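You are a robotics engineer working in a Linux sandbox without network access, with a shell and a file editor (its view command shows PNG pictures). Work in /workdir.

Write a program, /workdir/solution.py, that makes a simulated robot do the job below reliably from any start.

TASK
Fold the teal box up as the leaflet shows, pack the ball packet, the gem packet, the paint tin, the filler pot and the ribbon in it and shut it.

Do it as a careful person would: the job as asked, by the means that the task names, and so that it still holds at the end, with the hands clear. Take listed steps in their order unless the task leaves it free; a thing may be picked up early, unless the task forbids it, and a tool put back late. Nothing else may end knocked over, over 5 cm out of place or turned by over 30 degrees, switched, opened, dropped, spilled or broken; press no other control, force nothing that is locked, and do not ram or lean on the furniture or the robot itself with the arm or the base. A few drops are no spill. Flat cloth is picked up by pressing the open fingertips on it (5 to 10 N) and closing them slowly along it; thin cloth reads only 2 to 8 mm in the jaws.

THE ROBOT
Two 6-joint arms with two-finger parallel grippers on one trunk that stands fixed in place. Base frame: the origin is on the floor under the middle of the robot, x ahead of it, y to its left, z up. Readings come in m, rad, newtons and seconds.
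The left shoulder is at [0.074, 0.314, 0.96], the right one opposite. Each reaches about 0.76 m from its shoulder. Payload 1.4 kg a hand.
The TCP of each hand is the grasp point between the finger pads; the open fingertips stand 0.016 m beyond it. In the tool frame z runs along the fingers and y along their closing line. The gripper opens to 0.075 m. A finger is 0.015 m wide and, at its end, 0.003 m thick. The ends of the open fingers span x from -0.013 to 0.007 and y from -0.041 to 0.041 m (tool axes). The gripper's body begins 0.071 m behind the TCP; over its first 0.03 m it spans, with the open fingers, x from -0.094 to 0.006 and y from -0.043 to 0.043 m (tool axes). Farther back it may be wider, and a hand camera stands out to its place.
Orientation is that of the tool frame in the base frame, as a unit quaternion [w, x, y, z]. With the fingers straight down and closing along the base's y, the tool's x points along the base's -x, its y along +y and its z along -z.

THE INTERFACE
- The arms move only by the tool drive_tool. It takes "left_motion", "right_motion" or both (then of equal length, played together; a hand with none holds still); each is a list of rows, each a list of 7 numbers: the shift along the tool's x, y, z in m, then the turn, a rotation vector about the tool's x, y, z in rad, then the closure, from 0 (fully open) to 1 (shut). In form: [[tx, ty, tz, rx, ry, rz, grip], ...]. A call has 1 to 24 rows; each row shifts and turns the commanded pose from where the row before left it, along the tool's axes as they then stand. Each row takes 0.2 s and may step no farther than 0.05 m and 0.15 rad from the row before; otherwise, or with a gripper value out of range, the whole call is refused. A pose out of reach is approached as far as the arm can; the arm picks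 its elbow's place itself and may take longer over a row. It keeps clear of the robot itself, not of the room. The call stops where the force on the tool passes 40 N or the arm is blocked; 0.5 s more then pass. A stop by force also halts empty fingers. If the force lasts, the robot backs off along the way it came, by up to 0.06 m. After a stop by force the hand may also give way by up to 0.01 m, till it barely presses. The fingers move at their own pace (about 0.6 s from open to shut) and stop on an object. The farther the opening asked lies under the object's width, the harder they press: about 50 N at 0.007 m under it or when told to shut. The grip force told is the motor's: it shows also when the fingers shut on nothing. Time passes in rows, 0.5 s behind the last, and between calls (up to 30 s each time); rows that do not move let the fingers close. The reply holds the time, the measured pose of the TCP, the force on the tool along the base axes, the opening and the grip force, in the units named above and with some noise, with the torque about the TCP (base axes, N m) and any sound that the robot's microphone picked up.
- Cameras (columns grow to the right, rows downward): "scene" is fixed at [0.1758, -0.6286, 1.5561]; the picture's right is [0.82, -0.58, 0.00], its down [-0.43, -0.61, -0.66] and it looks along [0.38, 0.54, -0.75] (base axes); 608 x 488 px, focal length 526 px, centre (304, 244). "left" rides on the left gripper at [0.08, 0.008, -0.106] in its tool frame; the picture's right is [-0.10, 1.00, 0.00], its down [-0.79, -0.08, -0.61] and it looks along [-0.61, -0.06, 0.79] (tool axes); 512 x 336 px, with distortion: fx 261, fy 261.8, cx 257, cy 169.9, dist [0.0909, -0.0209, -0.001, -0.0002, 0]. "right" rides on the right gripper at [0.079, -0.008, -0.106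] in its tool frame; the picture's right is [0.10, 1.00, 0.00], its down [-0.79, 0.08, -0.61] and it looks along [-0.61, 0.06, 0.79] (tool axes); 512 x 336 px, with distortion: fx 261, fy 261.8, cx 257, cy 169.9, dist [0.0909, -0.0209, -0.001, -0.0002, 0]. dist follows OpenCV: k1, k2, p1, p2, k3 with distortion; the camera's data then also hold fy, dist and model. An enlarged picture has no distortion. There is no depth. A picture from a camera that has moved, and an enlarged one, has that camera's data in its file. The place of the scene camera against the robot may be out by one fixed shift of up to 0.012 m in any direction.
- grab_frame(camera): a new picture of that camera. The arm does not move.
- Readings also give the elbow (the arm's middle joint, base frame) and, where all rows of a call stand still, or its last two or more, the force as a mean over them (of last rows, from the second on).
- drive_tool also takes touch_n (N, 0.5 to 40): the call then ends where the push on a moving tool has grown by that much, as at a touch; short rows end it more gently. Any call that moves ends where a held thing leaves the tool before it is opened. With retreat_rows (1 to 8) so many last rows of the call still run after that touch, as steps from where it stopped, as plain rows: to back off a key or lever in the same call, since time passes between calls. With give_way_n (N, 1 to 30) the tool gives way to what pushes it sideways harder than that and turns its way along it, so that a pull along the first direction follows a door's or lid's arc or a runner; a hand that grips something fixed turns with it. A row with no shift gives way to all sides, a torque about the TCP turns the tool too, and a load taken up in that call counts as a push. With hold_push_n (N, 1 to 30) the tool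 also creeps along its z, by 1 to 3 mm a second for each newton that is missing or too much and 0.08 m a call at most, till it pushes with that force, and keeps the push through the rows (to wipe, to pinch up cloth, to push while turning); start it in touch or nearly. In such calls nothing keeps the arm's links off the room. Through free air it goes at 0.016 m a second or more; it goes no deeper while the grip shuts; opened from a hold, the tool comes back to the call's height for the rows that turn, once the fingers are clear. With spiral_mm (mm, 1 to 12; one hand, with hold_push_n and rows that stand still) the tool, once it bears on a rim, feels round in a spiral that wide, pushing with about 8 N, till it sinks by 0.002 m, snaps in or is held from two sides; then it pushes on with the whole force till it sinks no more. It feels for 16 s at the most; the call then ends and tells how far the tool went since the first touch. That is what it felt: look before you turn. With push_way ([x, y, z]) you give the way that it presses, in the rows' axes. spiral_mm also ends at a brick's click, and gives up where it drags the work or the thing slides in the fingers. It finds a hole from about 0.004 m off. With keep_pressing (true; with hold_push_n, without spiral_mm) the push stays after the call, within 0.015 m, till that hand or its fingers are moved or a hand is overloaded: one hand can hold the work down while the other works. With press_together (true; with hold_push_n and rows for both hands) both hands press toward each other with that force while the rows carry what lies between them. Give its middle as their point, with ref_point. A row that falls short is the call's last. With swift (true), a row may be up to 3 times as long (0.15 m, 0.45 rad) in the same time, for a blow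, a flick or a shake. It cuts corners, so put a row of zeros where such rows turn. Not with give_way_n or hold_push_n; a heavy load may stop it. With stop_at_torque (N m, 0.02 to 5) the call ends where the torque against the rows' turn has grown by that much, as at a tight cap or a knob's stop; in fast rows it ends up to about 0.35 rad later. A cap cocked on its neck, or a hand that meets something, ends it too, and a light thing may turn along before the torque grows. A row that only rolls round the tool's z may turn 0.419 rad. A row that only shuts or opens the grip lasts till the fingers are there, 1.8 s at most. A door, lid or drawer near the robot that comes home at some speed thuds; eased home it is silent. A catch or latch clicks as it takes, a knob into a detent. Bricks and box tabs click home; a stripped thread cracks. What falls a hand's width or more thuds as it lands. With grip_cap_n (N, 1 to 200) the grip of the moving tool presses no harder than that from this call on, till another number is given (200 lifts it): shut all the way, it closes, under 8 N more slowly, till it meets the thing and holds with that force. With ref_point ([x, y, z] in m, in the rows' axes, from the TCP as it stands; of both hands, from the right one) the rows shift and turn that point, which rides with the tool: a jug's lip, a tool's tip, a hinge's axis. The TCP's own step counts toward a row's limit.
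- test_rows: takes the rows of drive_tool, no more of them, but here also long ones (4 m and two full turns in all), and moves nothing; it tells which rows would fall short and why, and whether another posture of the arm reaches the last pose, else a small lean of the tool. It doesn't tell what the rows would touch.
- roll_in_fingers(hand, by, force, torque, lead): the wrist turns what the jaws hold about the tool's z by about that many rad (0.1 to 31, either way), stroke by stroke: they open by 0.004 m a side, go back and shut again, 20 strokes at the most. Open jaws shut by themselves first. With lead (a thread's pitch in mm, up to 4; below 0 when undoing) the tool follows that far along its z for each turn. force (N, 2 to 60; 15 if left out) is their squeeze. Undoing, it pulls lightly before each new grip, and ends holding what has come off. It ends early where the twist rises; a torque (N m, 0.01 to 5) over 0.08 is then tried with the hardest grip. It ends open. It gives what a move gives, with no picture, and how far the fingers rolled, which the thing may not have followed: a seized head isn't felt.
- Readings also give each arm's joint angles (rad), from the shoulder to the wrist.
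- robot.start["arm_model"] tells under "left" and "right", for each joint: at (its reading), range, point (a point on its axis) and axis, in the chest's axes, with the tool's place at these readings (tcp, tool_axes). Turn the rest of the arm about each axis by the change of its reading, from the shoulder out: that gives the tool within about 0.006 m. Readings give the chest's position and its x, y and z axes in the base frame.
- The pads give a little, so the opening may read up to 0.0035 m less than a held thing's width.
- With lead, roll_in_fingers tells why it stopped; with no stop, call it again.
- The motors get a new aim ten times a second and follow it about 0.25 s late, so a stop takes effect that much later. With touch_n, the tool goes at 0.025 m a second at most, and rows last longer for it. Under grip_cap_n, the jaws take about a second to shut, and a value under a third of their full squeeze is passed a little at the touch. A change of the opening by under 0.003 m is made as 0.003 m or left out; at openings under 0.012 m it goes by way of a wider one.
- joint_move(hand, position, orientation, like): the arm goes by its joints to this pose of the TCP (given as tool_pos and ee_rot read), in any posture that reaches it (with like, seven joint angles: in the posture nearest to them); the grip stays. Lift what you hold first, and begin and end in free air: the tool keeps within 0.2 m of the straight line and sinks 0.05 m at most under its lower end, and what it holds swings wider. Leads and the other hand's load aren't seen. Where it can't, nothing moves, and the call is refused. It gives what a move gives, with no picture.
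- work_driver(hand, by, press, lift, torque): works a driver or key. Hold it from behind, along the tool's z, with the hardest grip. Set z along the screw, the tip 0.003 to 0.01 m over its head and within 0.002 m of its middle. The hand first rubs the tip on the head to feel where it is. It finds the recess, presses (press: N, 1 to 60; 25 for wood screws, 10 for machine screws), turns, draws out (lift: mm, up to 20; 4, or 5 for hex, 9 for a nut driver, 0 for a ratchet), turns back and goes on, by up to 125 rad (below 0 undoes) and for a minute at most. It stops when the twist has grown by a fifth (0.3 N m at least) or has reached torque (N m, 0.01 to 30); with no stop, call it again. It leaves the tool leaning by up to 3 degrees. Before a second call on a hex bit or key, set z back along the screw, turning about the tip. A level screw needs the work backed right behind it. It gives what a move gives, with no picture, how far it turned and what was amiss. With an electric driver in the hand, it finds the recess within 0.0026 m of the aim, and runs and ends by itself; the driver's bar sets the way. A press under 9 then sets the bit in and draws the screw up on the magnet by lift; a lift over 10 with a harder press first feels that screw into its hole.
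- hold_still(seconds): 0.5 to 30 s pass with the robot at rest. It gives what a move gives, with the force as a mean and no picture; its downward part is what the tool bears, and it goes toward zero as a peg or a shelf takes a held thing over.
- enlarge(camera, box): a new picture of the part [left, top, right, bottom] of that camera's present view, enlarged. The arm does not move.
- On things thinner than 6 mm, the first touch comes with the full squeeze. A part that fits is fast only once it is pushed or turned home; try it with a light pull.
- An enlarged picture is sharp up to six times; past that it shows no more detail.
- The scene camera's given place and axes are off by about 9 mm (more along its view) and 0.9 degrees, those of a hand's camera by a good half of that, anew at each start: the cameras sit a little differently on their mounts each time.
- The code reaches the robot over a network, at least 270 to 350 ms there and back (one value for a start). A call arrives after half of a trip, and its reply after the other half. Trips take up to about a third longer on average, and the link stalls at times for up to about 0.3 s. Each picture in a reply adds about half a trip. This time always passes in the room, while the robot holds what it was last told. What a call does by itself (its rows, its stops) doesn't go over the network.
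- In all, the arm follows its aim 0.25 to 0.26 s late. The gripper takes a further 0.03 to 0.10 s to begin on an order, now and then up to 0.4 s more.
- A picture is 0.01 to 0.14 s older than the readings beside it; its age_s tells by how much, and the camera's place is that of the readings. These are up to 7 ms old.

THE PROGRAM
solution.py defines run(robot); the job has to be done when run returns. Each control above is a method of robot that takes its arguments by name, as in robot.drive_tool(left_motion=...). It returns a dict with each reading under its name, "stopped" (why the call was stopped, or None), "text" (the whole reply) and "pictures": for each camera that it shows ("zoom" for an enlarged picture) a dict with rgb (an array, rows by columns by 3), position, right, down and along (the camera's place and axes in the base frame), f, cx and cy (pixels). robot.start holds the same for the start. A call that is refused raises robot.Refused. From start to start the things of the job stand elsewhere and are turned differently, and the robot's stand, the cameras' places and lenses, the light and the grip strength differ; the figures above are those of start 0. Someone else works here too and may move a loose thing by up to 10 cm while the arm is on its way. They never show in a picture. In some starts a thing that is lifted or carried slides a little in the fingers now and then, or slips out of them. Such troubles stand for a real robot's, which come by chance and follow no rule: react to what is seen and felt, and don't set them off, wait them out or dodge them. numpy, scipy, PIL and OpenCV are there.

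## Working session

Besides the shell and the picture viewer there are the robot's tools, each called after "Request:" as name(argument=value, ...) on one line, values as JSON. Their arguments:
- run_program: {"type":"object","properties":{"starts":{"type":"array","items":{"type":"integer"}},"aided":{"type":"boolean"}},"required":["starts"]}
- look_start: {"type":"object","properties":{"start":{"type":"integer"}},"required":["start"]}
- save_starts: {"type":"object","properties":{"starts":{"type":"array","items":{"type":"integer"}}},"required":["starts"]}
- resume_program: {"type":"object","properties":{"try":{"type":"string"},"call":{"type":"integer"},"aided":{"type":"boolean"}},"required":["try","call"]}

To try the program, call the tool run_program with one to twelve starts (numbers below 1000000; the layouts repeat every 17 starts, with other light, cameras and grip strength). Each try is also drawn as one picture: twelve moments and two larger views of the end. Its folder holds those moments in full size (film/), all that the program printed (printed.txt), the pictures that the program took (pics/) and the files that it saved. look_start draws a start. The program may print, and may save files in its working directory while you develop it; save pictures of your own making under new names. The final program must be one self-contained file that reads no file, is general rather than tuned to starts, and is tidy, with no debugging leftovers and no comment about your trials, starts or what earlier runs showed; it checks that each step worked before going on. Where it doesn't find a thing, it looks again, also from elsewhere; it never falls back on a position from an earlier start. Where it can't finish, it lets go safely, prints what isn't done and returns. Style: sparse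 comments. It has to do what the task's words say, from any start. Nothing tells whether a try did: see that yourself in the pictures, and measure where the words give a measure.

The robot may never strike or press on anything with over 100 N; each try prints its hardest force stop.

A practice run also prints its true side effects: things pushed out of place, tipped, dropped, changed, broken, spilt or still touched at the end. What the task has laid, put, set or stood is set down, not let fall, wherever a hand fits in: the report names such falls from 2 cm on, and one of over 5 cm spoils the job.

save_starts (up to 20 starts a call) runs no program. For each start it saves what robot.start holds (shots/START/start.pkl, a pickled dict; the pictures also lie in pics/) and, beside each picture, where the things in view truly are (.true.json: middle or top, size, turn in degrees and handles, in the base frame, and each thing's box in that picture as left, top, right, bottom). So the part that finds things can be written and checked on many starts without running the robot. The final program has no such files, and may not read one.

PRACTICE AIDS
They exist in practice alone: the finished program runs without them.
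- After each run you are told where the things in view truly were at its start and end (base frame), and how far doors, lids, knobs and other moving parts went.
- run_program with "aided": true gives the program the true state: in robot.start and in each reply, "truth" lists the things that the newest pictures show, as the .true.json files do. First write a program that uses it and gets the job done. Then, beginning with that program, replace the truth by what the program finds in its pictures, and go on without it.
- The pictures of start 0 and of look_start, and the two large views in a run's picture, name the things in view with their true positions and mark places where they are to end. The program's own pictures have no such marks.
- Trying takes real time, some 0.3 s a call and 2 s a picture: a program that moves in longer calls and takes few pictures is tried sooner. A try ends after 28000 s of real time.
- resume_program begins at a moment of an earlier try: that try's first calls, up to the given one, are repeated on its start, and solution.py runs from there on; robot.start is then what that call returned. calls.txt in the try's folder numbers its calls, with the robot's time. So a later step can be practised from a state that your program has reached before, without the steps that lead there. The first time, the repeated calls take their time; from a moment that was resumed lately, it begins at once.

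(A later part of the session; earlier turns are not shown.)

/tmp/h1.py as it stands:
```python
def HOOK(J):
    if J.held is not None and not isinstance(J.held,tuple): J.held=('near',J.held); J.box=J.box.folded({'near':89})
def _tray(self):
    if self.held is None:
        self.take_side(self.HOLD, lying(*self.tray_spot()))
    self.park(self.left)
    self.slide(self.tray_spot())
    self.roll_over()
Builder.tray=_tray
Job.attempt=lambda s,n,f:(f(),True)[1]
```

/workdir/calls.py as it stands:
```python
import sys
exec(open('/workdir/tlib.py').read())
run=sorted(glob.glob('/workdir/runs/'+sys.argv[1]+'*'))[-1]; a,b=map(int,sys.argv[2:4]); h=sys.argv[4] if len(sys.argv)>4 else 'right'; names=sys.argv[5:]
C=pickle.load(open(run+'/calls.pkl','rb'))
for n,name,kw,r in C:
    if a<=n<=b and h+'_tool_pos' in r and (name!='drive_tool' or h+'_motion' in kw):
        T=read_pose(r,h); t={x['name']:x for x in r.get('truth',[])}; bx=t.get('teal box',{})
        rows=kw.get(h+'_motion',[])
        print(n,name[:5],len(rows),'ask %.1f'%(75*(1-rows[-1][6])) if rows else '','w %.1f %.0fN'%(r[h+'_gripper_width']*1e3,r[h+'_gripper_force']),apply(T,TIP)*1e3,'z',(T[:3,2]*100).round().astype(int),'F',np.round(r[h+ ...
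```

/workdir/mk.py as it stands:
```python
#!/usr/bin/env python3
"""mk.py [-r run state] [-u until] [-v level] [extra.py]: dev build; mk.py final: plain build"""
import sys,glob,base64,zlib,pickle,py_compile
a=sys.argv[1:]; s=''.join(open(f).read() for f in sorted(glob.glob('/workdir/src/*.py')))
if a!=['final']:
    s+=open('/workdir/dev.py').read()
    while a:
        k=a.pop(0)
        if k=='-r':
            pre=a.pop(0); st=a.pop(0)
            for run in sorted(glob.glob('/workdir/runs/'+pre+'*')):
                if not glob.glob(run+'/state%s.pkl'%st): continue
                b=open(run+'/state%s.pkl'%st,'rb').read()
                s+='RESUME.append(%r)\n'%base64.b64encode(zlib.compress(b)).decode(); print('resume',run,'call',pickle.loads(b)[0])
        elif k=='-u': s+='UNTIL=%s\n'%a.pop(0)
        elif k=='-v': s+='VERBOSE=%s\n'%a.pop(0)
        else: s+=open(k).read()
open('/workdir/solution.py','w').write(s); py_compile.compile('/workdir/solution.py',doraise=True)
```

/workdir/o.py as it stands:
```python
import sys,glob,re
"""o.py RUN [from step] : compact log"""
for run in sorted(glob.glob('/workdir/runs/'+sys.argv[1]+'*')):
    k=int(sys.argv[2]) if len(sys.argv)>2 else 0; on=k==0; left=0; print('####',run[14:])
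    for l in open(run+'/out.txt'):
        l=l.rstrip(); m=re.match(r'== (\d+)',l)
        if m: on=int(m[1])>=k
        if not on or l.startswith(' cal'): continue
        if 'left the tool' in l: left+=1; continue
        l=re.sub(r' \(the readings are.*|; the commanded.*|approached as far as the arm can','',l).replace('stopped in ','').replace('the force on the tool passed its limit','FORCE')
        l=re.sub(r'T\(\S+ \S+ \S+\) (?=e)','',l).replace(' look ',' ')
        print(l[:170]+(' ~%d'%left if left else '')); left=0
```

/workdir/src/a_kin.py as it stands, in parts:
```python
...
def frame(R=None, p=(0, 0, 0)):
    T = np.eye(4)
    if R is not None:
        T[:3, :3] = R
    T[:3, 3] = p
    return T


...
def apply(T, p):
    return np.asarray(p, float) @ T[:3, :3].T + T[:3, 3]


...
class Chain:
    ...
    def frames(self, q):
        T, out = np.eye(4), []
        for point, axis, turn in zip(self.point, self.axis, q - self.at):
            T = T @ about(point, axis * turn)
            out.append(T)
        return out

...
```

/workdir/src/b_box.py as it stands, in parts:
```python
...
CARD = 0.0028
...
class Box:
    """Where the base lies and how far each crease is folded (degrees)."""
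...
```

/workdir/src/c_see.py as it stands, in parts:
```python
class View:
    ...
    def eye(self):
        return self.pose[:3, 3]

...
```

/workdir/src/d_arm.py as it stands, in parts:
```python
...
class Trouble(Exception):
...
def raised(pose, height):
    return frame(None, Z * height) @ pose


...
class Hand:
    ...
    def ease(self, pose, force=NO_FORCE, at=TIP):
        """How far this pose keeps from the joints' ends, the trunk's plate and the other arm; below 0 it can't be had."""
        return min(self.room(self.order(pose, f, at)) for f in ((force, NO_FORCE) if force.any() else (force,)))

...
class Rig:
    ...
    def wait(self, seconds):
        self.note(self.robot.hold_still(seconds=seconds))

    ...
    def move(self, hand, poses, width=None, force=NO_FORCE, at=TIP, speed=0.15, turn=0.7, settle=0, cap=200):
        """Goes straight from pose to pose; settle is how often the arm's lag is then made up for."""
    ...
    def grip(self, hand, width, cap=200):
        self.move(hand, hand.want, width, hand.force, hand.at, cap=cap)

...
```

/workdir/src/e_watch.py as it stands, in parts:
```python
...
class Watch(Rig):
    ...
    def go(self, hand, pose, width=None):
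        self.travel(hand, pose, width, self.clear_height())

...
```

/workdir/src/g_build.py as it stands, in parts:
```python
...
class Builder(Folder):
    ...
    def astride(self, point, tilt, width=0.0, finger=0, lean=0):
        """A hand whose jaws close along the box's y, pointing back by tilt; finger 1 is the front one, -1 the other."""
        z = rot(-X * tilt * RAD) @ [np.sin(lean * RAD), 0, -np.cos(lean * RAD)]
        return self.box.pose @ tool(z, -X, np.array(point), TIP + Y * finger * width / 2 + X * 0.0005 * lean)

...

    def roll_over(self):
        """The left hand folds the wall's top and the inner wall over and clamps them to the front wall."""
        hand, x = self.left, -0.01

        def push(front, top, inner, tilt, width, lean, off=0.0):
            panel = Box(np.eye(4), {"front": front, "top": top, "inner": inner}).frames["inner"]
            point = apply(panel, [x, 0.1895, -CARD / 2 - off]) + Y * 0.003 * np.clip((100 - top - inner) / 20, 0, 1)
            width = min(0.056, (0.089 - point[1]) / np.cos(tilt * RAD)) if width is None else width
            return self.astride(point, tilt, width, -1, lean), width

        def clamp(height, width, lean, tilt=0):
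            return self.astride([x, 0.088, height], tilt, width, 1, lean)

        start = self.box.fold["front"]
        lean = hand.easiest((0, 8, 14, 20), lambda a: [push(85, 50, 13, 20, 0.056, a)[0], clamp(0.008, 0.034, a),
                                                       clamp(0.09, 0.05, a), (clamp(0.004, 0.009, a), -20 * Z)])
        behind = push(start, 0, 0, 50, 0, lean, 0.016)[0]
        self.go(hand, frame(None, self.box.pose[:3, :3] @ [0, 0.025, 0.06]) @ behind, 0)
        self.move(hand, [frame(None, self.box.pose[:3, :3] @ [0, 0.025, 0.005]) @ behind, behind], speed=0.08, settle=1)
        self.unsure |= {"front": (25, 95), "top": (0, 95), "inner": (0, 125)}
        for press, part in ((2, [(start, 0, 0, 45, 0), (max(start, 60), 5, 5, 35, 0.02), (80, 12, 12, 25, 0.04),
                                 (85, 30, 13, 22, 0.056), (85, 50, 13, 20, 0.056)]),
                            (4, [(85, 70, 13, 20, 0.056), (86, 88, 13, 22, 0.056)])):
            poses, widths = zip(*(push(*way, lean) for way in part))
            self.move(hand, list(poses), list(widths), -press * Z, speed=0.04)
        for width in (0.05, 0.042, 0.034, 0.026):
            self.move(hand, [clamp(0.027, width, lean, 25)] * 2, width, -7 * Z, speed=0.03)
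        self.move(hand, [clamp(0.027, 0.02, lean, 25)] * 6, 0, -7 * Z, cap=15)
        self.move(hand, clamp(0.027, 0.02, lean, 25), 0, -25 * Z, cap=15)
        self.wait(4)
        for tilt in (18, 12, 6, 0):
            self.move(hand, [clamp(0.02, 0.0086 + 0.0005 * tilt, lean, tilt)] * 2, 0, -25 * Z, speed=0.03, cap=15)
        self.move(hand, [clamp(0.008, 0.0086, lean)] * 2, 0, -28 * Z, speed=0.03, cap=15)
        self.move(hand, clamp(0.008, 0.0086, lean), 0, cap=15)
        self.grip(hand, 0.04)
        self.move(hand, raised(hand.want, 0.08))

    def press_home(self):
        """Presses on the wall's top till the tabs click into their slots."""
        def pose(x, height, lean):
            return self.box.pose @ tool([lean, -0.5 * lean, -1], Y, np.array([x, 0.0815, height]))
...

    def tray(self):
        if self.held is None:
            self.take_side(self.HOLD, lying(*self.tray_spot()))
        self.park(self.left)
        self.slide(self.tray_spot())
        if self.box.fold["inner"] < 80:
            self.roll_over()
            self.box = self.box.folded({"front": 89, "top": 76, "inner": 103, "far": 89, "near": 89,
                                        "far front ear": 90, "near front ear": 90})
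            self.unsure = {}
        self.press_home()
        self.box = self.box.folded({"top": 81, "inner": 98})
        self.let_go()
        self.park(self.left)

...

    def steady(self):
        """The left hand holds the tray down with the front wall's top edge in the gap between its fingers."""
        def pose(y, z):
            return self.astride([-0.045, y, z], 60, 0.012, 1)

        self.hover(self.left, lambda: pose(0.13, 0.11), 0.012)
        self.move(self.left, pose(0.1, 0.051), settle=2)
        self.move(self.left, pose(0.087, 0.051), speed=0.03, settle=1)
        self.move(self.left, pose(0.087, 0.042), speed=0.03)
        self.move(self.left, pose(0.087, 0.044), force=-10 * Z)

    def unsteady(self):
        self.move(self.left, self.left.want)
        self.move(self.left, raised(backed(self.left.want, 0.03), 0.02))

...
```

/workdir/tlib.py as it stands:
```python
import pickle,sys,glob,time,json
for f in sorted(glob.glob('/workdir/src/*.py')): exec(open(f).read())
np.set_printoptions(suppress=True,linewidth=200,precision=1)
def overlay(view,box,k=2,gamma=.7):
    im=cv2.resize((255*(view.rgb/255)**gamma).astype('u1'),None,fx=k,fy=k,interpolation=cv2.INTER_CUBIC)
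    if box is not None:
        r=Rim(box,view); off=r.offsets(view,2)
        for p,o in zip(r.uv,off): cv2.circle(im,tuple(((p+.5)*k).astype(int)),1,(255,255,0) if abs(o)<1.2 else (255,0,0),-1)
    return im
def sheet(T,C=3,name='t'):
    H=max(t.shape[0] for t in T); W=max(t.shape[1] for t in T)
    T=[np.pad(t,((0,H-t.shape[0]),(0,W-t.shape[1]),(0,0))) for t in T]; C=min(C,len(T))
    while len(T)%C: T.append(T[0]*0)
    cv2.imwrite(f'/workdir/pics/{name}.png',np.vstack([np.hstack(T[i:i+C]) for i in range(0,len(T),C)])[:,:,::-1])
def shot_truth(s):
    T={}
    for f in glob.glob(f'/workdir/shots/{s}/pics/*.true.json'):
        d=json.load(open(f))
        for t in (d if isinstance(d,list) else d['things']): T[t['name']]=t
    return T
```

Request:
resume_program(try="058_start3", call=352, aided=true)

```text
start 3: the program ran to its end; ended at 840 s after 37 calls; force stops 2, the hardest at 40 N; side effects: kit box right side is still touched; picture: runs/060_start3/film.png
truly, at the start (base frame, m): teal box middle [0.424, -0.391, 0.741], turned 161.0 degrees; ball packet middle [0.439, 0.04, 0.758], turned 152.0 degrees; teal box inside top [0.424, -0.393, 0.743], turned 161.0 degrees; gem packet middle [0.441, 0.13, 0.757], turned 152.0 degrees; paint tin middle [0.551, 0.165, 0.758], turned 152.0 degrees; filler pot middle [0.48, 0.203, 0.758], turned 152.0 degrees; ribbon middle [0.512, 0.092, 0.757], turned 152.0 degrees; teal box right front ear middle [0.359, -0.25, 0.741], turned to -0.0 degrees (shut 90.0, open 0.0); teal box right side middle [0.322, -0.356, 0.741], turned to -0.0 degrees (shut 90.0, open 0.0); teal box wall top middle [0.471, -0.256, 0.741], turned to -0.0 degrees (shut 90.0, open 0.0); teal box front wall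 middle [0.461, -0.284, 0.741], turned to -0.0 degrees (shut 90.0, open 0.0); teal box inner wall middle [0.48, -0.228, 0.741], turned to -0.0 degrees (shut 90.0, open 0.0); teal box right back ear middle [0.285, -0.462, 0.741], turned to 0.0 degrees (shut 90.0, open 0.0); teal box left front ear middle [0.563, -0.32, 0.741], turned to -0.0 degrees (shut 90.0, open 0.0); teal box back wall middle [0.387, -0.498, 0.741], turned to -0.0 degrees (shut 90.0, open 0.0); teal box left side middle [0.526, -0.426, 0.741], turned to -0.0 degrees (shut 90.0, open 0.0)
truly, at the end (base frame, m): teal box middle [0.368, -0.174, 0.744], turned -179.0 degrees; ball packet middle [0.439, 0.041, 0.758], turned 152.0 degrees; gem packet middle [0.441, 0.13, 0.757], turned 152.0 degrees; paint tin middle [0.551, 0.166, 0.758], turned 152.0 degrees; filler pot middle [0.481, 0.204, 0.758], turned 152.0 degrees; ribbon middle [0.512, 0.092, 0.757], turned 152.0 degrees; teal box inner wall middle [0.368, -0.078, 0.804], turned to 74.1 degrees (shut 90.0, open 0.0); teal box right side middle [0.286, -0.175, 0.772], turned to 87.5 degrees (shut 90.0, open 0.0); teal box right back ear middle [0.316, -0.26, 0.771], turned to 85.4 degrees (shut 90.0, open 0.0); teal box wall top middle [0.368, -0.054, 0.791], turned to 30.4 degrees (shut 90.0, open 0.0); teal box right front ear middle [0.314, -0.089, 0.773], turned to 85.4 degrees (shut 90.0, open 0.0); teal box front wall middle [0.367, -0.071, 0.766], turned to 51.7 degrees (shut 90.0, open 0.0); teal box left front ear middle [0.425, -0.086, 0.775], turned to 80.8 degrees (shut 90.0, open 0.0); teal box back wall middle [0.369, -0.287, 0.743], turned to 0.8 degrees (shut 90.0, open 0.0); teal box left side middle [0.454, -0.173, 0.769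], turned to 80.9 degrees (shut 90.0, open 0.0); teal box left back ear middle [0.426, -0.258, 0.773], turned to 87.3 degrees (shut 90.0, open 0.0)
truly, parts that move: teal box right front ear turns from 90 (shut) to 0 (open) degrees: -0 at the start, -2.2 to 130.8 on the way, 85.4 at the end; teal box right side turns from 90 (shut) to 0 (open) degrees: -0 at the start, -0 to 135.5 on the way, 87.5 at the end; teal box wall top turns from 90 (shut) to 0 (open) degrees: -0 at the start, -0.1 to 57.8 on the way, 30.4 at the end; teal box front wall turns from 90 (shut) to 0 (open) degrees: -0 at the start, -3 to 90.6 on the way, 51.7 at the end; teal box inner wall turns from 90 (shut) to 0 (open) degrees: -0 at the start, -0 to 124.8 on the way, 74.1 at the end; teal box right back ear turns from 90 (shut) to 0 (open) degrees: 0 at the start, -2.2 to 147.7 on the way, 85.4 at the end; teal box left front ear turns from 90 (shut) to 0 (open) degrees: -0 at the start, -2.8 to 136.8 on the way, 80.8 at the end; teal box back wall turns from 90 (shut) to 0 (open) degrees: -0 at the start, -1 to 10 on the way, 0.8 at the end
```

Request:
resume_program(try="058_start5", call=262, aided=true)

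```text
start 5: the program ran to its end; ended at 671 s after 25 calls; force stops 0; side effects: kit box right side is still touched; picture: runs/061_start5/film.png
truly, at the start (base frame, m): teal box middle [0.358, -0.183, 0.741], turned 176.0 degrees; ball packet middle [0.39, 0.312, 0.758], turned 5.0 degrees; teal box inside top [0.358, -0.185, 0.743], turned 176.0 degrees; gem packet middle [0.437, 0.236, 0.757], turned 5.0 degrees; paint tin middle [0.365, 0.146, 0.758], turned 5.0 degrees; filler pot middle [0.444, 0.153, 0.758], turned 5.0 degrees; ribbon middle [0.357, 0.229, 0.757], turned 5.0 degrees; supplies board middle [0.396, 0.244, 0.758], turned 5.0 degrees; teal box right front ear middle [0.258, -0.064, 0.741], turned to -0.0 degrees (shut 90.0, open 0.0); teal box right side middle [0.25, -0.176, 0.741], turned to -0.0 degrees (shut 90.0, open 0.0); teal box front wall middle [0.365, -0.07, 0.741], turned to -0.0 degrees (shut 90.0, open 0.0); teal box wall top middle [0.367, -0.04, 0.741], turned to -0.0 degrees (shut 90.0, open 0.0); teal box inner wall middle [0.369, -0.011, 0.741], turned to -0.0 degrees (shut 90.0, open 0.0); teal box left front ear middle [0.473, -0.077, 0.741], turned to -0.0 degrees (shut 90.0, open 0.0); teal box right back ear middle [0.243, -0.288, 0.741], turned to 0.0 degrees (shut 90.0, open 0.0); teal box left side middle [0.466, -0.19, 0.741], turned to -0.0 degrees (shut 90.0, open 0.0)
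truly, at the end (base frame, m): teal box middle [0.379, -0.042, 0.743], turned 179.0 degrees; ball packet middle [0.39, 0.312, 0.758], turned 5.0 degrees; teal box inside top [0.379, -0.043, 0.744], turned 179.0 degrees; paint tin middle [0.365, 0.146, 0.758], turned 5.0 degrees; filler pot middle [0.444, 0.153, 0.758], turned 5.0 degrees; ribbon middle [0.357, 0.229, 0.757], turned 5.0 degrees; teal box inner wall middle [0.38, 0.054, 0.806], turned to 40.3 degrees (shut 90.0, open 0.0); teal box right side middle [0.297, -0.041, 0.769], turned to 88.9 degrees (shut 90.0, open 0.0); teal box right back ear middle [0.325, -0.126, 0.769], turned to 87.1 degrees (shut 90.0, open 0.0); teal box wall top middle [0.38, 0.077, 0.789], turned to 54.7 degrees (shut 90.0, open 0.0); teal box right front ear middle [0.327, 0.044, 0.771], turned to 86.4 degrees (shut 90.0, open 0.0); teal box front wall middle [0.38, 0.062, 0.764], turned to 51.1 degrees (shut 90.0, open 0.0); teal box left front ear middle [0.438, 0.045, 0.776], turned to 80.9 degrees (shut 90.0, open 0.0); teal box back wall middle [0.377, -0.155, 0.742], turned to 0.5 degrees (shut 90.0, open 0.0); teal box left back ear middle [0.436, -0.127, 0.774], turned to 87.7 degrees (shut 90.0, open 0.0); teal box left side middle [0.466, -0.043, 0.769], turned to 77.6 degrees (shut 90.0, open 0.0)
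truly, parts that move: teal box right front ear turns from 90 (shut) to 0 (open) degrees: -0 at the start, -1.7 to 137.4 on the way, 86.4 at the end; teal box right side turns from 90 (shut) to 0 (open) degrees: -0 at the start, -0 to 135.2 on the way, 88.9 at the end; teal box front wall turns from 90 (shut) to 0 (open) degrees: -0 at the start, -1.9 to 90.6 on the way, 51.1 at the end; teal box wall top turns from 90 (shut) to 0 (open) degrees: -0 at the start, -0.1 to 93.4 on the way, 54.7 at the end; teal box inner wall turns from 90 (shut) to 0 (open) degrees: -0 at the start, -0 to 71.1 on the way, 40.3 at the end; teal box left front ear turns from 90 (shut) to 0 (open) degrees: -0 at the start, -0 to 137.1 on the way, 80.9 at the end; teal box right back ear turns from 90 (shut) to 0 (open) degrees: 0 at the start, -1.7 to 147.4 on the way, 87.1 at the end; teal box left side turns from 90 (shut) to 0 (open) degrees: -0 at the start, -0 to 131.1 on the way, 77.6 at the end
```

```bash
cd /workdir; cat > cl.sh <<'E'
#!/bin/bash
# cl.sh RUN a b hand names...
python3 /workdir/calls.py "$@" | sed "s/right front ear/nfe/;s/left front ear/ffe/;s/ wall//g;s/wall //g;s/'//g;s/  */ /g;s/drive //" | cut -c1-200
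E
chmod +x cl.sh; for r in 059 060 061; do python3 o.py $r | cut -c1-200; ./cl.sh $r 0 999 left "front wall" "wall top" "inner wall" "right front ear" "left front ear" | tail -18; done
```

```text
#### 059_start12
== 5 the inner wall #286 t=637
  #310 roll_over T(0.420 0.005 2 tilt9) front 86 top 35 inner 102 near 92 nfe 90 nbe 88 far 87 ffe 89
== end #310 t=695 T(0.420 0.005 2 tilt9) front 86 top 35 inner 102 near 92 nfe 90 nbe 88 far 87 ffe 89
293 1 ask 0.0 w 0.0 46N [393.3 164.4 774.9] z [ 3 -78 -63] F [-2 -1 1] [0.406, -0.025, 0.742] {inner: 1.4, top: 2.1, front: 27.2, nfe: 82.0, ffe: 80.8}
294 22 ask 56.0 w 55.6 0N [392.4 57.7 815.3] z [ 1 -35 -94] F [3 2 4] [0.406, -0.026, 0.742] {inner: 13.1, top: 30.7, front: 90.5, nfe: 90.1, ffe: 95.0}
295 6 ask 56.0 w 55.6 0N [391.9 47.7 790.1] z [ 0 -39 -92] F [-1 5 10] [0.406, -0.027, 0.742] {top: 21.2, inner: 70.9, front: 90.6, nfe: 91.9, ffe: 93.1}
296 2 ask 50.0 w 50.0 0N [392.1 45.2 786.2] z [ 0 -43 -90] F [ 1 3 10] [0.406, -0.027, 0.742] {top: 22.5, inner: 76.4, front: 90.7, nfe: 94.2, ffe: 93.1}
297 2 ask 42.0 w 42.1 1N [392.2 42.6 784. ] z [ 0 -45 -89] F [0 1 9] [0.406, -0.027, 0.742] {top: 23.6, inner: 81.9, front: 90.5, nfe: 90.7, ffe: 92.6}
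298 2 ask 34.0 w 34.8 4N [392.8 42.8 782.9] z [ 0 -46 -89] F [1 1 9] [0.406, -0.027, 0.742] {top: 23.8, inner: 89.7, front: 88.5, nfe: 89.5, ffe: 89.3}
299 2 ask 26.0 w 28.9 26N [393. 45.2 780.3] z [ 1 -46 -89] F [-1 1 10] [0.406, -0.027, 0.742] {top: 20.0, inner: 103.6, front: 89.1, nfe: 89.6, ffe: 89.4}
300 6 ask 0.0 w 25.9 10N [393.7 47.4 779.2] z [ 1 -45 -89] F [ 0 1 11] [0.406, -0.027, 0.742] {top: 21.1, inner: 109.3, front: 89.3, nfe: 89.6, ffe: 89.5}
301 5 ask 0.0 w 21.6 9N [392.4 50.2 772.9] z [ 1 -44 -90] F [ 0 0 22] [0.406, -0.027, 0.742] {top: 32.3, inner: 113.5, front: 89.3, nfe: 89.6, ffe: 89.5}
302 hold_ 0 w 18.1 14N [391.7 50.8 770.8] z [ 1 -44 -90] F [ 1 -1 21] [0.406, -0.027, 0.742] {top: 39.3, inner: 118.7, front: 89.7, nfe: 89.6, ffe: 89.6}
303 3 ask 0.0 w 17.8 11N [392.2 50.4 761.8] z [ 1 -34 -94] F [ 0 0 22] [0.406, -0.026, 0.742] {inner: 122.3, front: 90.2, top: 42.7, nfe: 89.7, ffe: 89.7}
304 2 ask 0.0 w 14.9 12N [389.3 55.2 739.8] z [ 1 -20 -98] F [ 1 -4 16] [0.405, -0.022, 0.742] {front: 90.4, inner: 122.7, nfe: 89.9, top: 50.7, ffe: 89.9}
305 2 ask 0.0 w 14.6 12N [388.4 53.6 739. ] z [ 0 -13 -99] F [ 0 0 17] [0.405, -0.022, 0.742] {front: 90.4, inner: 121.5, nfe: 90.0, top: 51.3, ffe: 89.9}
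306 2 ask 0.0 w 14.9 13N [388.3 52.3 739.8] z [ -1 -5 -100] F [-1 1 19] [0.404, -0.022, 0.742] {front: 90.4, inner: 121.4, nfe: 90.0, top: 50.9, ffe: 89.9}
307 4 ask 0.0 w 14.9 12N [387.8 52.3 738. ] z [ -1 -5 -100] F [ 0 0 26] [0.404, -0.022, 0.742] {front: 90.4, inner: 121.4, nfe: 90.0, top: 50.8, ffe: 89.9}
308 8 ask 0.0 w 13.8 15N [389.1 52.1 743.4] z [ -1 -4 -100] F [-3 2 0] [0.404, -0.022, 0.742] {front: 90.5, inner: 122.3, nfe: 90.0, top: 51.2, ffe: 89.9}
309 1 ask 40.0 w 40.2 1N [390.3 54. 743.9] z [ 0 -3 -100] F [1 0 0] [0.404, -0.023, 0.742] {front: 89.4, inner: 115.4, nfe: 89.6, top: 44.6, ffe: 89.5}
310 3 ask 40.0 w 41.3 6N [400. 64.3 800. ] z [ 2 2 -100] F [ 1 2 -10] [0.42, 0.005, 0.776] 9 {inner: 102.2, front: 86.4, top: 34.7, nfe: 89.5, ffe: 89.2}
#### 060_start3
== 5 the inner wall #352 t=759
 #355 r n152 0.98 UNSHOWN e(9 -8 -0.7 z-1.4) front 34/31 near 80/81
 #357 r n100 0.94 e(8 -7 -0.8 z-1.4) front 35/31 top 1/6 near 80/81
  #389 roll_over T(0.368 -0.173 1 tilt1) front 52 top 30 inner 74 near 88 nfe 85 nbe 85 far 81 ffe 81 ~2
== end #389 t=840 T(0.368 -0.173 1 tilt1) front 52 top 30 inner 74 near 88 nfe 85 nbe 85 far 81 ffe 81
372 6 ask 56.0 w 55.8 0N [364. -96. 788.3] z [ 18 -34 -92] F [-3 7 8] [0.365, -0.179, 0.742] 1 {top: 21.9, inner: 71.7, front: 90.6, nfe: 91.6, ffe: 93.4}
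373 2 ask 50.0 w 50.0 1N [ 364.7 -100.7 779.9] z [ 19 -40 -90] F [1 1 7] [0.365, -0.179, 0.742] 1 {top: 19.2, inner: 84.4, front: 90.5, nfe: 90.5, ffe: 92.1}
374 2 ask 42.0 w 40.6 4N [ 365.3 -100.3 779.3] z [ 19 -40 -90] F [0 1 2] [0.365, -0.179, 0.742] 1 {top: 19.5, inner: 94.5, front: 88.8, nfe: 89.5, ffe: 89.4}
375 2 ask 42.0 w 40.1 1N [365. -98.4 775.2] z [ 20 -39 -90] F [2 1 7] [0.365, -0.18, 0.742] 1 {top: 21.5, inner: 96.2, front: 89.1, nfe: 89.6, ffe: 89.8}
376 2 ask 34.0 w 33.0 8N [365.1 -97.5 772.6] z [ 20 -40 -89] F [1 0 1] [0.365, -0.18, 0.742] 1 {top: 24.9, inner: 106.1, front: 89.0, nfe: 89.6, ffe: 89.4}
377 2 ask 34.0 w 35.4 2N [366.2 -93.5 767.7] z [ 20 -39 -90] F [-2 0 6] [0.365, -0.18, 0.742] 1 {top: 26.2, inner: 108.5, front: 89.1, nfe: 89.6, ffe: 89.4}
378 2 ask 26.0 w 23.5 40N [364.2 -91.6 765.6] z [ 20 -38 -90] F [ 2 -3 7] [0.365, -0.179, 0.742] 1 {inner: 118.2, top: 31.7, front: 89.6, nfe: 89.6, ffe: 89.5}
379 6 ask 0.0 w 20.9 12N [365.3 -89.2 763.5] z [ 21 -38 -90] F [ 2 -2 6] [0.365, -0.179, 0.742] 1 {front: 90.0, inner: 122.4, top: 35.2, nfe: 89.6, ffe: 89.6}
380 5 ask 0.0 w 20.7 11N [365. -86.5 761.9] z [ 21 -38 -90] F [ 1 -2 12] [0.365, -0.179, 0.742] 1 {front: 90.1, inner: 123.3, top: 35.4, nfe: 89.7, ffe: 89.6}
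381 hold_ 0 w 20.6 10N [365. -86.3 761.8] z [ 21 -38 -90] F [ 2 -1 13] [0.365, -0.179, 0.742] 1 {front: 90.1, inner: 123.6, top: 35.5, nfe: 89.7, ffe: 89.6}
382 3 ask 0.0 w 17.9 13N [363.2 -86.6 756.6] z [ 20 -27 -94] F [-3 2 16] [0.365, -0.179, 0.742] 1 {front: 90.4, inner: 124.8, top: 41.0, nfe: 89.9, ffe: 89.8}
383 2 ask 0.0 w 15.6 9N [363.7 -84.4 747.3] z [ 20 -17 -96] F [ 2 -4 11] [0.365, -0.178, 0.742] 1 {front: 90.4, inner: 122.9, top: 49.0, nfe: 89.9, ffe: 89.9}
384 2 ask 0.0 w 12.6 12N [362.5 -83.3 740.5] z [ 19 -7 -98] F [ 0 -1 12] [0.365, -0.178, 0.742] 1 {front: 90.5, inner: 121.7, top: 53.6, nfe: 90.0, ffe: 89.9}
385 2 ask 0.0 w 12.8 13N [361.8 -84.3 741.7] z [ 17 2 -98] F [-2 2 16] [0.365, -0.178, 0.742] 1 {front: 90.4, inner: 121.0, top: 53.7, nfe: 90.0, ffe: 89.9}
386 4 ask 0.0 w 12.8 12N [362.1 -85.1 741.4] z [ 17 1 -98] F [ 0 2 18] [0.365, -0.178, 0.742] 1 {front: 90.4, inner: 121.0, top: 53.7, nfe: 90.0, ffe: 89.9}
387 8 ask 0.0 w 8.7 33N [362.8 -85.2 744.8] z [ 18 1 -98] F [-4 6 -1] [0.365, -0.178, 0.742] 1 {front: 90.5, inner: 121.6, top: 57.8, nfe: 90.0, ffe: 90.0}
388 1 ask 40.0 w 39.6 1N [365.5 -90.3 746.6] z [ 20 0 -98] F [ 3 -3 -1] [0.365, -0.177, 0.742] {front: 88.5, inner: 108.2, top: 44.5, nfe: 89.5, ffe: 89.4}
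389 3 ask 40.0 w 39.4 0N [362.8 -84.4 825.2] z [ 19 3 -98] F [-6 7 -2] [0.368, -0.173, 0.744] 1 {inner: 74.4, top: 30.4, nfe: 85.4, front: 52.1, ffe: 81.4}
#### 061_start5
== 5 the inner wall #262 t=612
  #287 roll_over T(0.379 -0.042 -1 tilt1) front 51 top 55 inner 40 near 89 nfe 86 nbe 87 ffe 81 fbe 88 ~1
== end #287 t=671 T(0.379 -0.042 -1 tilt1) front 51 top 55 inner 40 near 89 nfe 86 nbe 87 ffe 81 fbe 88
270 21 ask 56.0 w 55.7 0N [363.8 52.9 811.7] z [ -5 -31 -95] F [2 3 3] [0.379, -0.045, 0.742] {top: 25.1, inner: 13.1, front: 90.6, nfe: 90.2, ffe: 94.8}
271 6 ask 56.0 w 55.7 0N [363.8 36. 780.9] z [ -4 -34 -94] F [0 2 8] [0.379, -0.045, 0.741] {top: 82.8, front: 90.6, inner: 13.2, nfe: 91.6, ffe: 108.3}
272 2 ask 50.0 w 49.9 1N [364.4 32.7 776.4] z [ -4 -39 -92] F [-1 2 9] [0.379, -0.045, 0.741] {top: 86.8, front: 90.6, inner: 14.3, nfe: 91.6, ffe: 106.6}
273 2 ask 42.0 w 42.2 1N [364.8 30. 777.3] z [ -4 -41 -91] F [0 0 9] [0.379, -0.045, 0.741] {top: 87.3, inner: 14.5, front: 90.2, nfe: 91.1, ffe: 105.8}
274 2 ask 34.0 w 35.8 15N [365.3 31.5 777.2] z [ -4 -42 -91] F [ 2 0 10] [0.379, -0.045, 0.741] {top: 81.3, inner: 26.4, front: 90.2, nfe: 89.8, ffe: 104.7}
275 2 ask 26.0 w 26.2 4N [364.9 35.5 773.1] z [ -4 -42 -91] F [-1 0 1] [0.379, -0.045, 0.742] {top: 84.8, front: 87.6, inner: 52.2, nfe: 89.5, ffe: 89.4}
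276 1 ask 26.0 w 25.9 2N [365.1 37.1 770.3] z [ -4 -41 -91] F [ 0 -1 5] [0.379, -0.045, 0.742] {top: 84.9, front: 87.7, inner: 55.5, nfe: 89.4, ffe: 89.4}
277 6 ask 0.0 w 19.8 11N [365.9 39.8 766.5] z [ -3 -40 -91] F [ 2 -1 8] [0.379, -0.045, 0.742] {top: 89.0, front: 88.6, inner: 68.0, nfe: 89.5, ffe: 89.5}
278 5 ask 0.0 w 20.2 12N [365.4 41.7 763.7] z [ -3 -39 -92] F [ 0 0 22] [0.379, -0.045, 0.742] {top: 91.3, front: 88.8, inner: 68.4, nfe: 89.6, ffe: 89.6}
279 hold_ 0 w 20.2 12N [365.4 41.7 763.4] z [ -3 -39 -92] F [ 0 -1 21] [0.378, -0.045, 0.742] {top: 93.0, front: 88.8, inner: 67.0, nfe: 89.5, ffe: 89.5}
280 3 ask 0.0 w 20.5 14N [365.4 40.6 756.6] z [ -3 -30 -95] F [-2 1 22] [0.378, -0.045, 0.742] {front: 88.9, inner: 67.7, top: 93.4, nfe: 89.5, ffe: 89.5}
281 2 ask 0.0 w 20.5 14N [364.6 39.6 755.3] z [ -3 -22 -97] F [-1 1 24] [0.378, -0.045, 0.742] {front: 88.9, inner: 68.0, top: 93.2, nfe: 89.5, ffe: 89.5}
282 2 ask 0.0 w 20.8 16N [364.9 39.5 754.9] z [ -4 -13 -99] F [-1 2 25] [0.378, -0.045, 0.742] {front: 88.9, inner: 68.5, top: 92.9, nfe: 89.5, ffe: 89.5}
283 2 ask 0.0 w 21.1 18N [365.2 38.8 754.5] z [ -4 -3 -100] F [-1 2 25] [0.378, -0.045, 0.742] {inner: 69.0, front: 88.9, top: 92.5, nfe: 89.5, ffe: 89.5}
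284 4 ask 0.0 w 21.1 18N [362. 41.5 749.8] z [ -5 -2 -100] F [-2 2 31] [0.378, -0.045, 0.742] {inner: 69.9, front: 88.9, top: 91.9, nfe: 89.5, ffe: 89.5}
285 8 ask 0.0 w 20.8 17N [366.4 39. 756.8] z [ -4 -3 -100] F [1 0 3] [0.378, -0.045, 0.741] {inner: 71.1, front: 88.9, top: 91.1, nfe: 89.5, ffe: 89.5}
286 1 ask 40.0 w 40.0 0N [366.8 39.8 755. ] z [ -3 -2 -100] F [0 0 2] [0.378, -0.045, 0.741] {front: 88.5, inner: 64.3, top: 89.5, nfe: 89.5, ffe: 89.5}
287 3 ask 40.0 w 40.0 0N [361.9 46.7 821.9] z [ -5 3 -100] F [ 0 0 -2] [0.379, -0.042, 0.743] 1 {inner: 40.3, top: 54.7, nfe: 86.4, front: 51.1, ffe: 81.0}
```

```bash
cd /workdir; for r in "058_start12 309 325" "058_start3 374 392" "058_start5 284 298"; do ./cl.sh $r left "wall top" "inner wall" "left side" "right side" "left front ear" | sed 's/.*{//' | tr '\n' ' ' | sed 's/left side/L/g;s/right side/R/g;s/: / /g'; echo; echo; done; cat runs/038*/out.txt | cut -c1-250 | tail -14;  cat runs/039*/out.txt | cut -c1-250 | tail -16
```

```text
inner 13.1, top 33.2, R 89.1, ffe 95.4} top 20.8, inner 71.0, R 89.1, ffe 93.0, L 78.7} top 19.6, inner 84.4, R 89.1, ffe 92.6, L 80.0} top 22.3, inner 92.4, R 89.1, ffe 92.3, L 81.4} inner 102.2, top 23.0, R 89.2, ffe 91.4, L 82.7} inner 104.7, top 27.8, R 89.2, ffe 91.5, L 83.6} inner 108.1, top 32.6, R 89.2, ffe 91.4, L 84.5} inner 114.2, top 40.5, R 89.2, ffe 89.5, L 85.9} inner 121.3, top 43.3, R 89.1, ffe 89.7, L 87.4} inner 122.5, top 43.0, R 89.1, ffe 89.9, L 87.4} inner 120.5, top 53.4, R 89.2, ffe 89.9, L 87.6} inner 120.5, top 53.3, R 89.2, ffe 89.9, L 87.6} inner 122.1, top 57.2, R 89.2, ffe 90.0, L 87.7} inner 121.7, top 57.7, R 89.3, ffe 90.0, L 87.7} inner 121.6, top 57.8, R 89.3, ffe 90.0, L 87.8} inner 115.0, top 49.3, R 89.3, ffe 89.6, L 87.6} top 36.2, inner 87.0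, R 87.9, ffe 89.0, L 84.9} 

top 25.8, inner 12.0, R 89.7, ffe 94.2, L 77.8} top 22.5, inner 68.9, R 89.7, ffe 93.5, L 78.8} inner 87.9, top 18.3, R 89.7, ffe 91.9, L 80.2} inner 97.1, top 19.4, R 89.7, ffe 91.5, L 81.5} inner 110.4, top 27.0, R 89.7, ffe 90.5, L 84.3} inner 111.0, top 27.2, R 89.7, ffe 90.4, L 84.7} inner 113.7, top 28.8, R 89.7, ffe 90.6, L 85.0} inner 117.6, top 30.4, R 89.7, ffe 89.5, L 85.7} inner 117.6, top 30.3, R 89.7, ffe 89.6, L 85.9} inner 124.9, top 34.2, R 89.8, ffe 89.8, L 86.9} inner 121.8, top 43.3, R 89.8, ffe 89.8, L 87.2} inner 122.3, top 43.5, R 89.7, ffe 89.9, L 87.3} inner 122.8, top 50.9, R 90.0, ffe 89.9, L 87.5} inner 122.7, top 56.6, R 90.0, ffe 90.0, L 87.6} inner 122.3, top 57.0, R 90.0, ffe 90.0, L 87.7} inner 121.7, top 57.6, R 90.0, ffe 90.0, L 87.7} inner 121.5, top 57.9, R 90.0, ffe 90.0, L 87.8} inner 115.8, top 48.9, R 89.9, ffe 89.6, L 87.7} inner 74.1, R 89.2, top 31.4, ffe 82.0, L 81.3} 

inner 13.3, top 27.5, R 88.8, ffe 95.4, L 76.1} top 83.3, inner 12.9, R 88.8, ffe 108.3, L 89.9} top 87.1, inner 14.3, R 89.0, ffe 106.8, L 91.5} top 86.5, inner 16.1, R 89.0, ffe 106.2, L 91.5} top 75.3, inner 38.5, R 89.0, ffe 103.8, L 91.6} inner 59.0, top 93.4, R 89.5, ffe 89.5, L 89.5} inner 59.0, top 93.4, R 89.5, ffe 89.5, L 89.5} inner 67.4, top 93.6, R 89.5, ffe 89.5, L 89.6} inner 108.2, top 69.7, R 89.4, ffe 89.8, L 88.2} inner 108.2, top 69.7, R 89.4, ffe 89.8, L 88.2} inner 108.1, top 69.7, R 89.4, ffe 89.8, L 88.2} inner 109.2, top 70.8, R 89.3, ffe 89.8, L 88.4} inner 109.5, top 70.7, R 89.3, ffe 89.6, L 88.4} inner 109.5, top 70.7, R 89.3, ffe 89.6, L 88.4} inner 108.8, top 69.5, R 89.3, ffe 89.6, L 88.3} 

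  took #7 right err [ 1.  -0.2  0.2] w 2.2 52.5 [-1.9, 1.3, -0.7] [0.395, -0.172, 0.742] 179.0 0 {'near': 89, 'near front ear': 88, 'far': 76}
  pitched #9 right err [ 2.  -0.9 -0.8] w 2.2 52.7 [2.8, 0.0, -0.3] [0.396, -0.174, 0.755] 179.0 8 {'near': 90, 'back': 7, 'near front ear': 88, 'far': 76}
  under #13 left err [ 2.5  0.6 -0.2] w 74.5 0.1 [-1.0, 2.1, 0.5] [0.396, -0.174, 0.755] 179.0 8 {'near': 90, 'near front ear': 88, 'far front ear': 86, 'back': 7}
  down #16 right err [-0.5  1.1  0.8] w 2.2 53.1 [1.2, -2.4, -0.6] [0.395, -0.171, 0.743] 178.0 1 {'inner': 4, 'top': 5, 'near': 90, 'front': 10, 'near front ear': 88, 'far front ear': 86}
  a50 #17 left err [ 1.4 11.5 -1.3] w 74.8 0.9 [-6.4, 5.6, 0.1] [0.395, -0.175, 0.742] 178.0 0 {'inner': 6, 'top': 7, 'near': 90, 'front': 38, 'near front ear': 88, 'far front ear': 86}
  a92 #18 left err [ 3.2 16.9  1.9] w 75.0 1.6 [-2.5, 5.7, -0.3] [0.395, -0.175, 0.742] 178.0 0 {'top': 2, 'front': 67, 'near': 90, 'near front ear': 88, 'inner': 1, 'far front ear': 86, 'far': 76}
  off #20 left err [0.7 1.6 5.8] w 74.5 0.0 [0.8, -1.0, -0.8] [0.395, -0.174, 0.742] 178.0 0 {'near': 90, 'inner': 1, 'near front ear': 88, 'top': 1, 'front': 37, 'far': 76}
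  moved #23 right err [0.3 0.8 0.2] w 2.2 52.8 [-2.2, -1.7, 0.0] [0.39, -0.091, 0.742] -173.0 0 {'near': 89, 'near front ear': 88, 'inner': 1, 'top': 1, 'far front ear': 86, 'front': 36, 'far': 76}
  phi45 #26 left err [ 0.3  6.  -0.6] w 46.5 0.1 [-2.9, 7.6, 0.0] [0.391, -0.092, 0.742] -173.0 0 {'inner': 13, 'top': 25, 'near': 89, 'front': 91, 'near front ear': 94, 'far front ear': 95, 'far': 76}
  phi90 #29 left err [ 0.1 -1.5 -2.4] w 46.5 0.1 [-2.9, 5.6, 4.9] [0.391, -0.093, 0.742] -173.0 0 {'top': 67, 'inner': 12, 'front': 91, 'near': 90, 'near front ear': 107, 'far front ear': 110, 'far': 82}
  phi135 #32 left err [ -0.6  -5.8 -17.6] w 35.8 1.3 [-1.6, 7.3, 13.3] [0.391, -0.094, 0.742] -173.0 0 {'top': 82, 'inner': 14, 'front': 91, 'near': 90, 'near front ear': 110, 'far front ear': 112, 'far': 90}
  phi165 #35 left err [ -0.9  -6.5 -27.3] w 23.2 16.2 [0.5, 4.9, 25.5] [0.391, -0.095, 0.742] -173.0 0 {'top': 70, 'inner': 34, 'front': 91, 'near': 90, 'near front ear': 109, 'far front ear': 110, 'far': 90}
  clamp #37 left err [ -0.7  -3.8 -26.9] w 8.1 52.8 [-0.3, 4.6, 26.5] [0.391, -0.096, 0.741] -173.0 0 {'top': 64, 'inner': 116, 'front': 90, 'near': 90, 'near front ear': 90, 'far front ear': 90, 'far': 90}
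  up #40 left err [ 3.  -4.9 55. ] w 30.2 0.8 [-1.3, 0.0, -1.3] [0.39, -0.091, 0.743] -173.0 1 {'top': 54, 'inner': 81, 'front': 86, 'near': 90, 'near front ear': 89, 'far front ear': 89, 'far': 87}
  (85, 50, 13, 20, 0.056) #4 left err [ 0.9  6.3 -4.2] w 55.4 0.1 [-3.0, 5.0, 2.2] [0.391, -0.091, 0.742] -173.0 0 {'inner': 14.0, 'top': 33.3, 'near': 89.4, 'front': 90.6, 'near front ear': 90.9, 'far front ear': 96.9, 'far': 76.6}
  (86, 88, 13, 18, 0.056) #5 left err [  1.    3.  -10.7] w 55.4 0.1 [-4.5, 7.7, 6.0] [0.391, -0.092, 0.742] -173.0 0 {'top': 69.4, 'inner': 13.9, 'front': 91.0, 'near': 89.4, 'near front ear': 101.9, 'far front ear': 110.6, 'far': 83.9}
  (88, 88, 40, 10) #6 left err [  0.1  -2.9 -18.5] w 43.7 1.1 [-3.5, 4.3, 7.7] [0.391, -0.092, 0.742] -173.0 0 {'top': 83.7, 'inner': 13.4, 'front': 90.9, 'near': 89.4, 'near front ear': 101.9, 'far front ear': 111.9, 'far': 90.8}
  (90, 90, 70, 0) #7 left err [  0.3  -0.3 -14.5] w 22.4 3.0 [-3.7, 3.6, 5.2] [0.391, -0.093, 0.742] -173.0 0 {'top': 94.7, 'inner': 57.5, 'front': 90.0, 'near front ear': 89.6, 'near': 89.7, 'far front ear': 91.7, 'far': 89.9}
  ! stopped in row 1 (left hand): the held thing left the tool; the commanded pose is now the measured one
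  (90, 90, 80, 0) #8 left err [0. 0. 0.] w 16.8 41.3 [0.1, 0.5, 0.7] [0.391, -0.094, 0.742] -173.0 0 {'top': 88.9, 'inner': 72.8, 'front': 89.9, 'near front ear': 89.6, 'near': 89.7, 'far front ear': 90.0, 'far': 89.2}
  (90, 90, 88, 0) #9 left err [ -1.2  -4.3 -17. ] w 16.5 31.1 [3.3, -2.5, 8.1] [0.391, -0.094, 0.742] -173.0 0 {'top': 87.9, 'inner': 74.4, 'front': 89.7, 'near front ear': 89.6, 'near': 89.6, 'far front ear': 89.8, 'far': 89.1}
  clamp #10 left err [ -1.   -4.7 -17.2] w 15.7 53.5 [-0.1, 1.0, 6.7] [0.391, -0.094, 0.742] -173.0 0 {'top': 84.6, 'inner': 79.4, 'front': 89.7, 'near front ear': 89.6, 'near': 89.6, 'far front ear': 89.8, 'far': 88.9}
  clamp #11 left err [ -1.   -4.5 -17.2] w 15.4 53.5 [-2.3, 3.7, 7.4] [0.391, -0.094, 0.742] -173.0 0 {'top': 83.4, 'inner': 81.0, 'front': 89.8, 'near front ear': 89.6, 'near': 89.6, 'far front ear': 89.8, 'far': 88.9}
  open #12 left err [ -1.8  -5.7 -18.8] w 52.6 0.4 [0.7, -0.1, 0.5] [0.392, -0.094, 0.742] -173.0 0 {'top': 72.4, 'inner': 62.7, 'front': 86.7, 'near front ear': 89.4, 'near': 89.6, 'far front ear': 89.3, 'far': 87.9}
  up #13 left err [-0.1  1.2  3.4] w 52.6 0.1 [1.7, -2.5, -2.1] [0.392, -0.094, 0.742] -173.0 0 {'near': 89.6, 'inner': 45.1, 'top': 48.7, 'near front ear': 88.7, 'front': 51.2, 'far front ear': 85.4, 'far': 76.5}
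```

```bash
cd /workdir; python3 - <<'E'
s=open('/workdir/src/g_build.py').read()
a=s.index('    def roll_over'); b=s.index('    def tray(self)')
s=s[:a]+'''    def roll_over(self):
        """The left hand folds the wall's top and the inner wall over and clamps them to the front wall."""
        hand, x = self.left, -0.01

        def push(front, top, inner, lever, tilt, width):
            panel = Box(np.eye(4), {"front": front, "top": top, "inner": inner}).frames["inner"]
            point = apply(panel, [x, 0.1465 + lever / 1000, -CARD / 2]) + Y * 0.003 * np.clip((100 - top - inner) / 20, 0, 1)
            return self.astride(point, tilt, width / 1000, -1, lean), width / 1000, self.box.pose[:3, :3] @ panel[:3, 2]

        def clamp(height, width, tilt=0):
            return self.astride([x, 0.088, height], tilt, width, 1, lean)

        for lean in (0, 8, 14, 20):
            if min(hand.ease(clamp(0.09, 0.05)), hand.ease(clamp(0.008, 0.034), -7 * Z)) > 0.07:
                break
        start = self.box.fold["front"]
        self.unsure |= {"front": (20, 95), "top": (0, 95), "inner": (0, 125)}
        behind, _, normal = push(start, 0, 0, 35, 50, 0)
        behind = frame(None, -0.012 * normal) @ behind
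        self.go(hand, frame(None, self.box.pose[:3, :3] @ [0, 0.035, 0.06]) @ behind, 0)
        self.move(hand, [frame(None, self.box.pose[:3, :3] @ [0, 0.035, 0.005]) @ behind, behind], speed=0.08, settle=1)
        for *way, press in ((start, 0, 0, 35, 48, 0, 0), (max(start, 60), 3, 3, 25, 42, 10, 1), (85, 8, 8, 18, 35, 30, 2),
                            (89, 30, 10, 15, 30, 50, 5), (89, 50, 10, 15, 25, 56, 6), (89, 70, 10, 15, 22, 56, 6),
                            (89, 88, 10, 17, 20, 56, 6), (87, 88, 10, 43, 18, 56, 2), (88, 88, 40, 43, 10, 44, 7)):
            pose, width, normal = push(*way)
            self.move(hand, pose, width, press * normal, speed=0.04)
        self.move(hand, clamp(0.02, 0.04, 5), 0.04, -7 * Z, speed=0.03)
        self.move(hand, clamp(0.008, 0.034), 0.034, -4 * Z, speed=0.03, settle=2)
        for width in (0.026, 0.02, 0.014, 0.009, 0.005):
            self.move(hand, [clamp(0.008, width)] * 2, width, speed=0.03)
        self.wait(3)
        self.grip(hand, 0.04)
        self.move(hand, raised(hand.want, 0.08))

    def press_home(self):
        """Presses on the wall's top till the tabs click into their slots."""
        for x, press in ((0, 18), (0.02, 28)):
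            if not self.locked:
                self.steady(x, press)
                self.unsteady()
        if not self.locked:
            raise Trouble("the tabs don't click")

'''+s[b:]
a=s.index('    def steady'); b=s.index('    def unsteady')
s=s[:a]+'''    def steady(self, x=-0.045, press=10):
        """The left hand holds the tray down with the front wall's top edge in the gap between its fingers."""
        def pose(y, z):
            return self.astride([x, y, z], 60, 0.012, 1)

        self.go(self.left, pose(0.115, 0.09), 0.012)
        self.move(self.left, pose(0.1, 0.053), settle=2)
        self.move(self.left, pose(0.087, 0.053), speed=0.03, settle=1)
        self.move(self.left, pose(0.087, 0.042), speed=0.03)
        self.move(self.left, pose(0.087, 0.044), force=-press * Z)

'''+s[b:]
open('/workdir/src/g_build.py','w').write(s)
E
sed -i 's/^    self.roll_over()/    self.roll_over(); self.press_home()/' /tmp/h1.py; ./mk.py -r 058 5 -u 6 /tmp/h1.py
```

```text
resume /workdir/runs/058_start12 call 286
resume /workdir/runs/058_start3 call 352
resume /workdir/runs/058_start5 call 262
```

Request:
resume_program(try="058_start12", call=286, aided=true)

```text
start 12: the program ran to its end; ended at 692 s after 27 calls; force stops 0; side effects: kit box inner is still touched; kit box right side is still touched; picture: runs/062_start12/film.png
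truly, at the start (base frame, m): teal box middle [0.503, -0.131, 0.741], turned 169.0 degrees; ball packet middle [0.491, 0.269, 0.758], turned 65.0 degrees; teal box inside top [0.503, -0.133, 0.743], turned 169.0 degrees; gem packet middle [0.58, 0.272, 0.757], turned 65.0 degrees; paint tin middle [0.623, 0.165, 0.758], turned 65.0 degrees; filler pot middle [0.656, 0.237, 0.758], turned 65.0 degrees; ribbon middle [0.547, 0.199, 0.757], turned 65.0 degrees; teal box right front ear middle [0.417, -0.001, 0.741], turned to -0.0 degrees (shut 90.0, open 0.0); teal box right side middle [0.397, -0.111, 0.741], turned to -0.0 degrees (shut 90.0, open 0.0); teal box right back ear middle [0.376, -0.222, 0.741], turned to 0.0 degrees (shut 90.0, open 0.0); teal box front wall middle [0.524, -0.02, 0.741], turned to -0.0 degrees (shut 90.0, open 0.0); teal box wall top middle [0.529, 0.01, 0.741], turned to -0.0 degrees (shut 90.0, open 0.0); teal box inner wall middle [0.535, 0.039, 0.741], turned to -0.0 degrees (shut 90.0, open 0.0); teal box back wall middle [0.482, -0.243, 0.741], turned to -0.0 degrees (shut 90.0, open 0.0); teal box right lid wing middle [0.366, -0.334, 0.741], turned to 0.0 degrees (shut 90.0, open 0.0); teal box left front ear middle [0.63, -0.04, 0.741], turned to -0.0 degrees (shut 90.0, open 0.0)
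truly, at the end (base frame, m): teal box middle [0.405, -0.029, 0.742], turned 179.0 degrees; ball packet middle [0.491, 0.269, 0.758], turned 65.0 degrees; teal box inside top [0.405, -0.03, 0.743], turned 179.0 degrees; gem packet middle [0.58, 0.272, 0.757], turned 65.0 degrees; paint tin middle [0.623, 0.165, 0.758], turned 65.0 degrees; filler pot middle [0.656, 0.237, 0.758], turned 65.0 degrees; ribbon middle [0.547, 0.199, 0.757], turned 65.0 degrees; teal box wall top middle [0.406, 0.059, 0.795], turned to 79.7 degrees (shut 90.0, open 0.0); teal box inner wall middle [0.406, 0.031, 0.789], turned to 31.3 degrees (shut 90.0, open 0.0); teal box front wall middle [0.406, 0.061, 0.768], turned to 84.7 degrees (shut 90.0, open 0.0); teal box right side middle [0.323, -0.028, 0.768], turned to 90.1 degrees (shut 90.0, open 0.0); teal box right back ear middle [0.352, -0.112, 0.768], turned to 87.8 degrees (shut 90.0, open 0.0); teal box right front ear middle [0.354, 0.056, 0.768], turned to 89.3 degrees (shut 90.0, open 0.0); teal box left front ear middle [0.459, 0.054, 0.769], turned to 89.1 degrees (shut 90.0, open 0.0); teal box back wall middle [0.404, -0.142, 0.742], turned to -0.1 degrees (shut 90.0, open 0.0); teal box left side middle [0.487, -0.029, 0.768], turned to 88.1 degrees (shut 90.0, open 0.0)
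truly, parts that move: teal box right front ear turns from 90 (shut) to 0 (open) degrees: -0 at the start, -0 to 106.2 on the way, 89.3 at the end; teal box right side turns from 90 (shut) to 0 (open) degrees: -0 at the start, -0 to 90.5 on the way, 90.1 at the end; teal box right back ear turns from 90 (shut) to 0 (open) degrees: 0 at the start, 0 to 87.8 on the way, 87.8 at the end; teal box front wall turns from 90 (shut) to 0 (open) degrees: -0 at the start, -0 to 91.1 on the way, 84.7 at the end; teal box wall top turns from 90 (shut) to 0 (open) degrees: -0 at the start, -0 to 99 on the way, 79.7 at the end; teal box inner wall turns from 90 (shut) to 0 (open) degrees: -0 at the start, -0 to 49.1 on the way, 31.3 at the end; teal box back wall turns from 90 (shut) to 0 (open) degrees: -0 at the start, -0.6 to 0.1 on the way, -0.1 at the end; teal box right lid wing turns from 90 (shut) to 0 (open) degrees: 0 at the start, 0 to 0.1 on the way, 0.1 at the end
```

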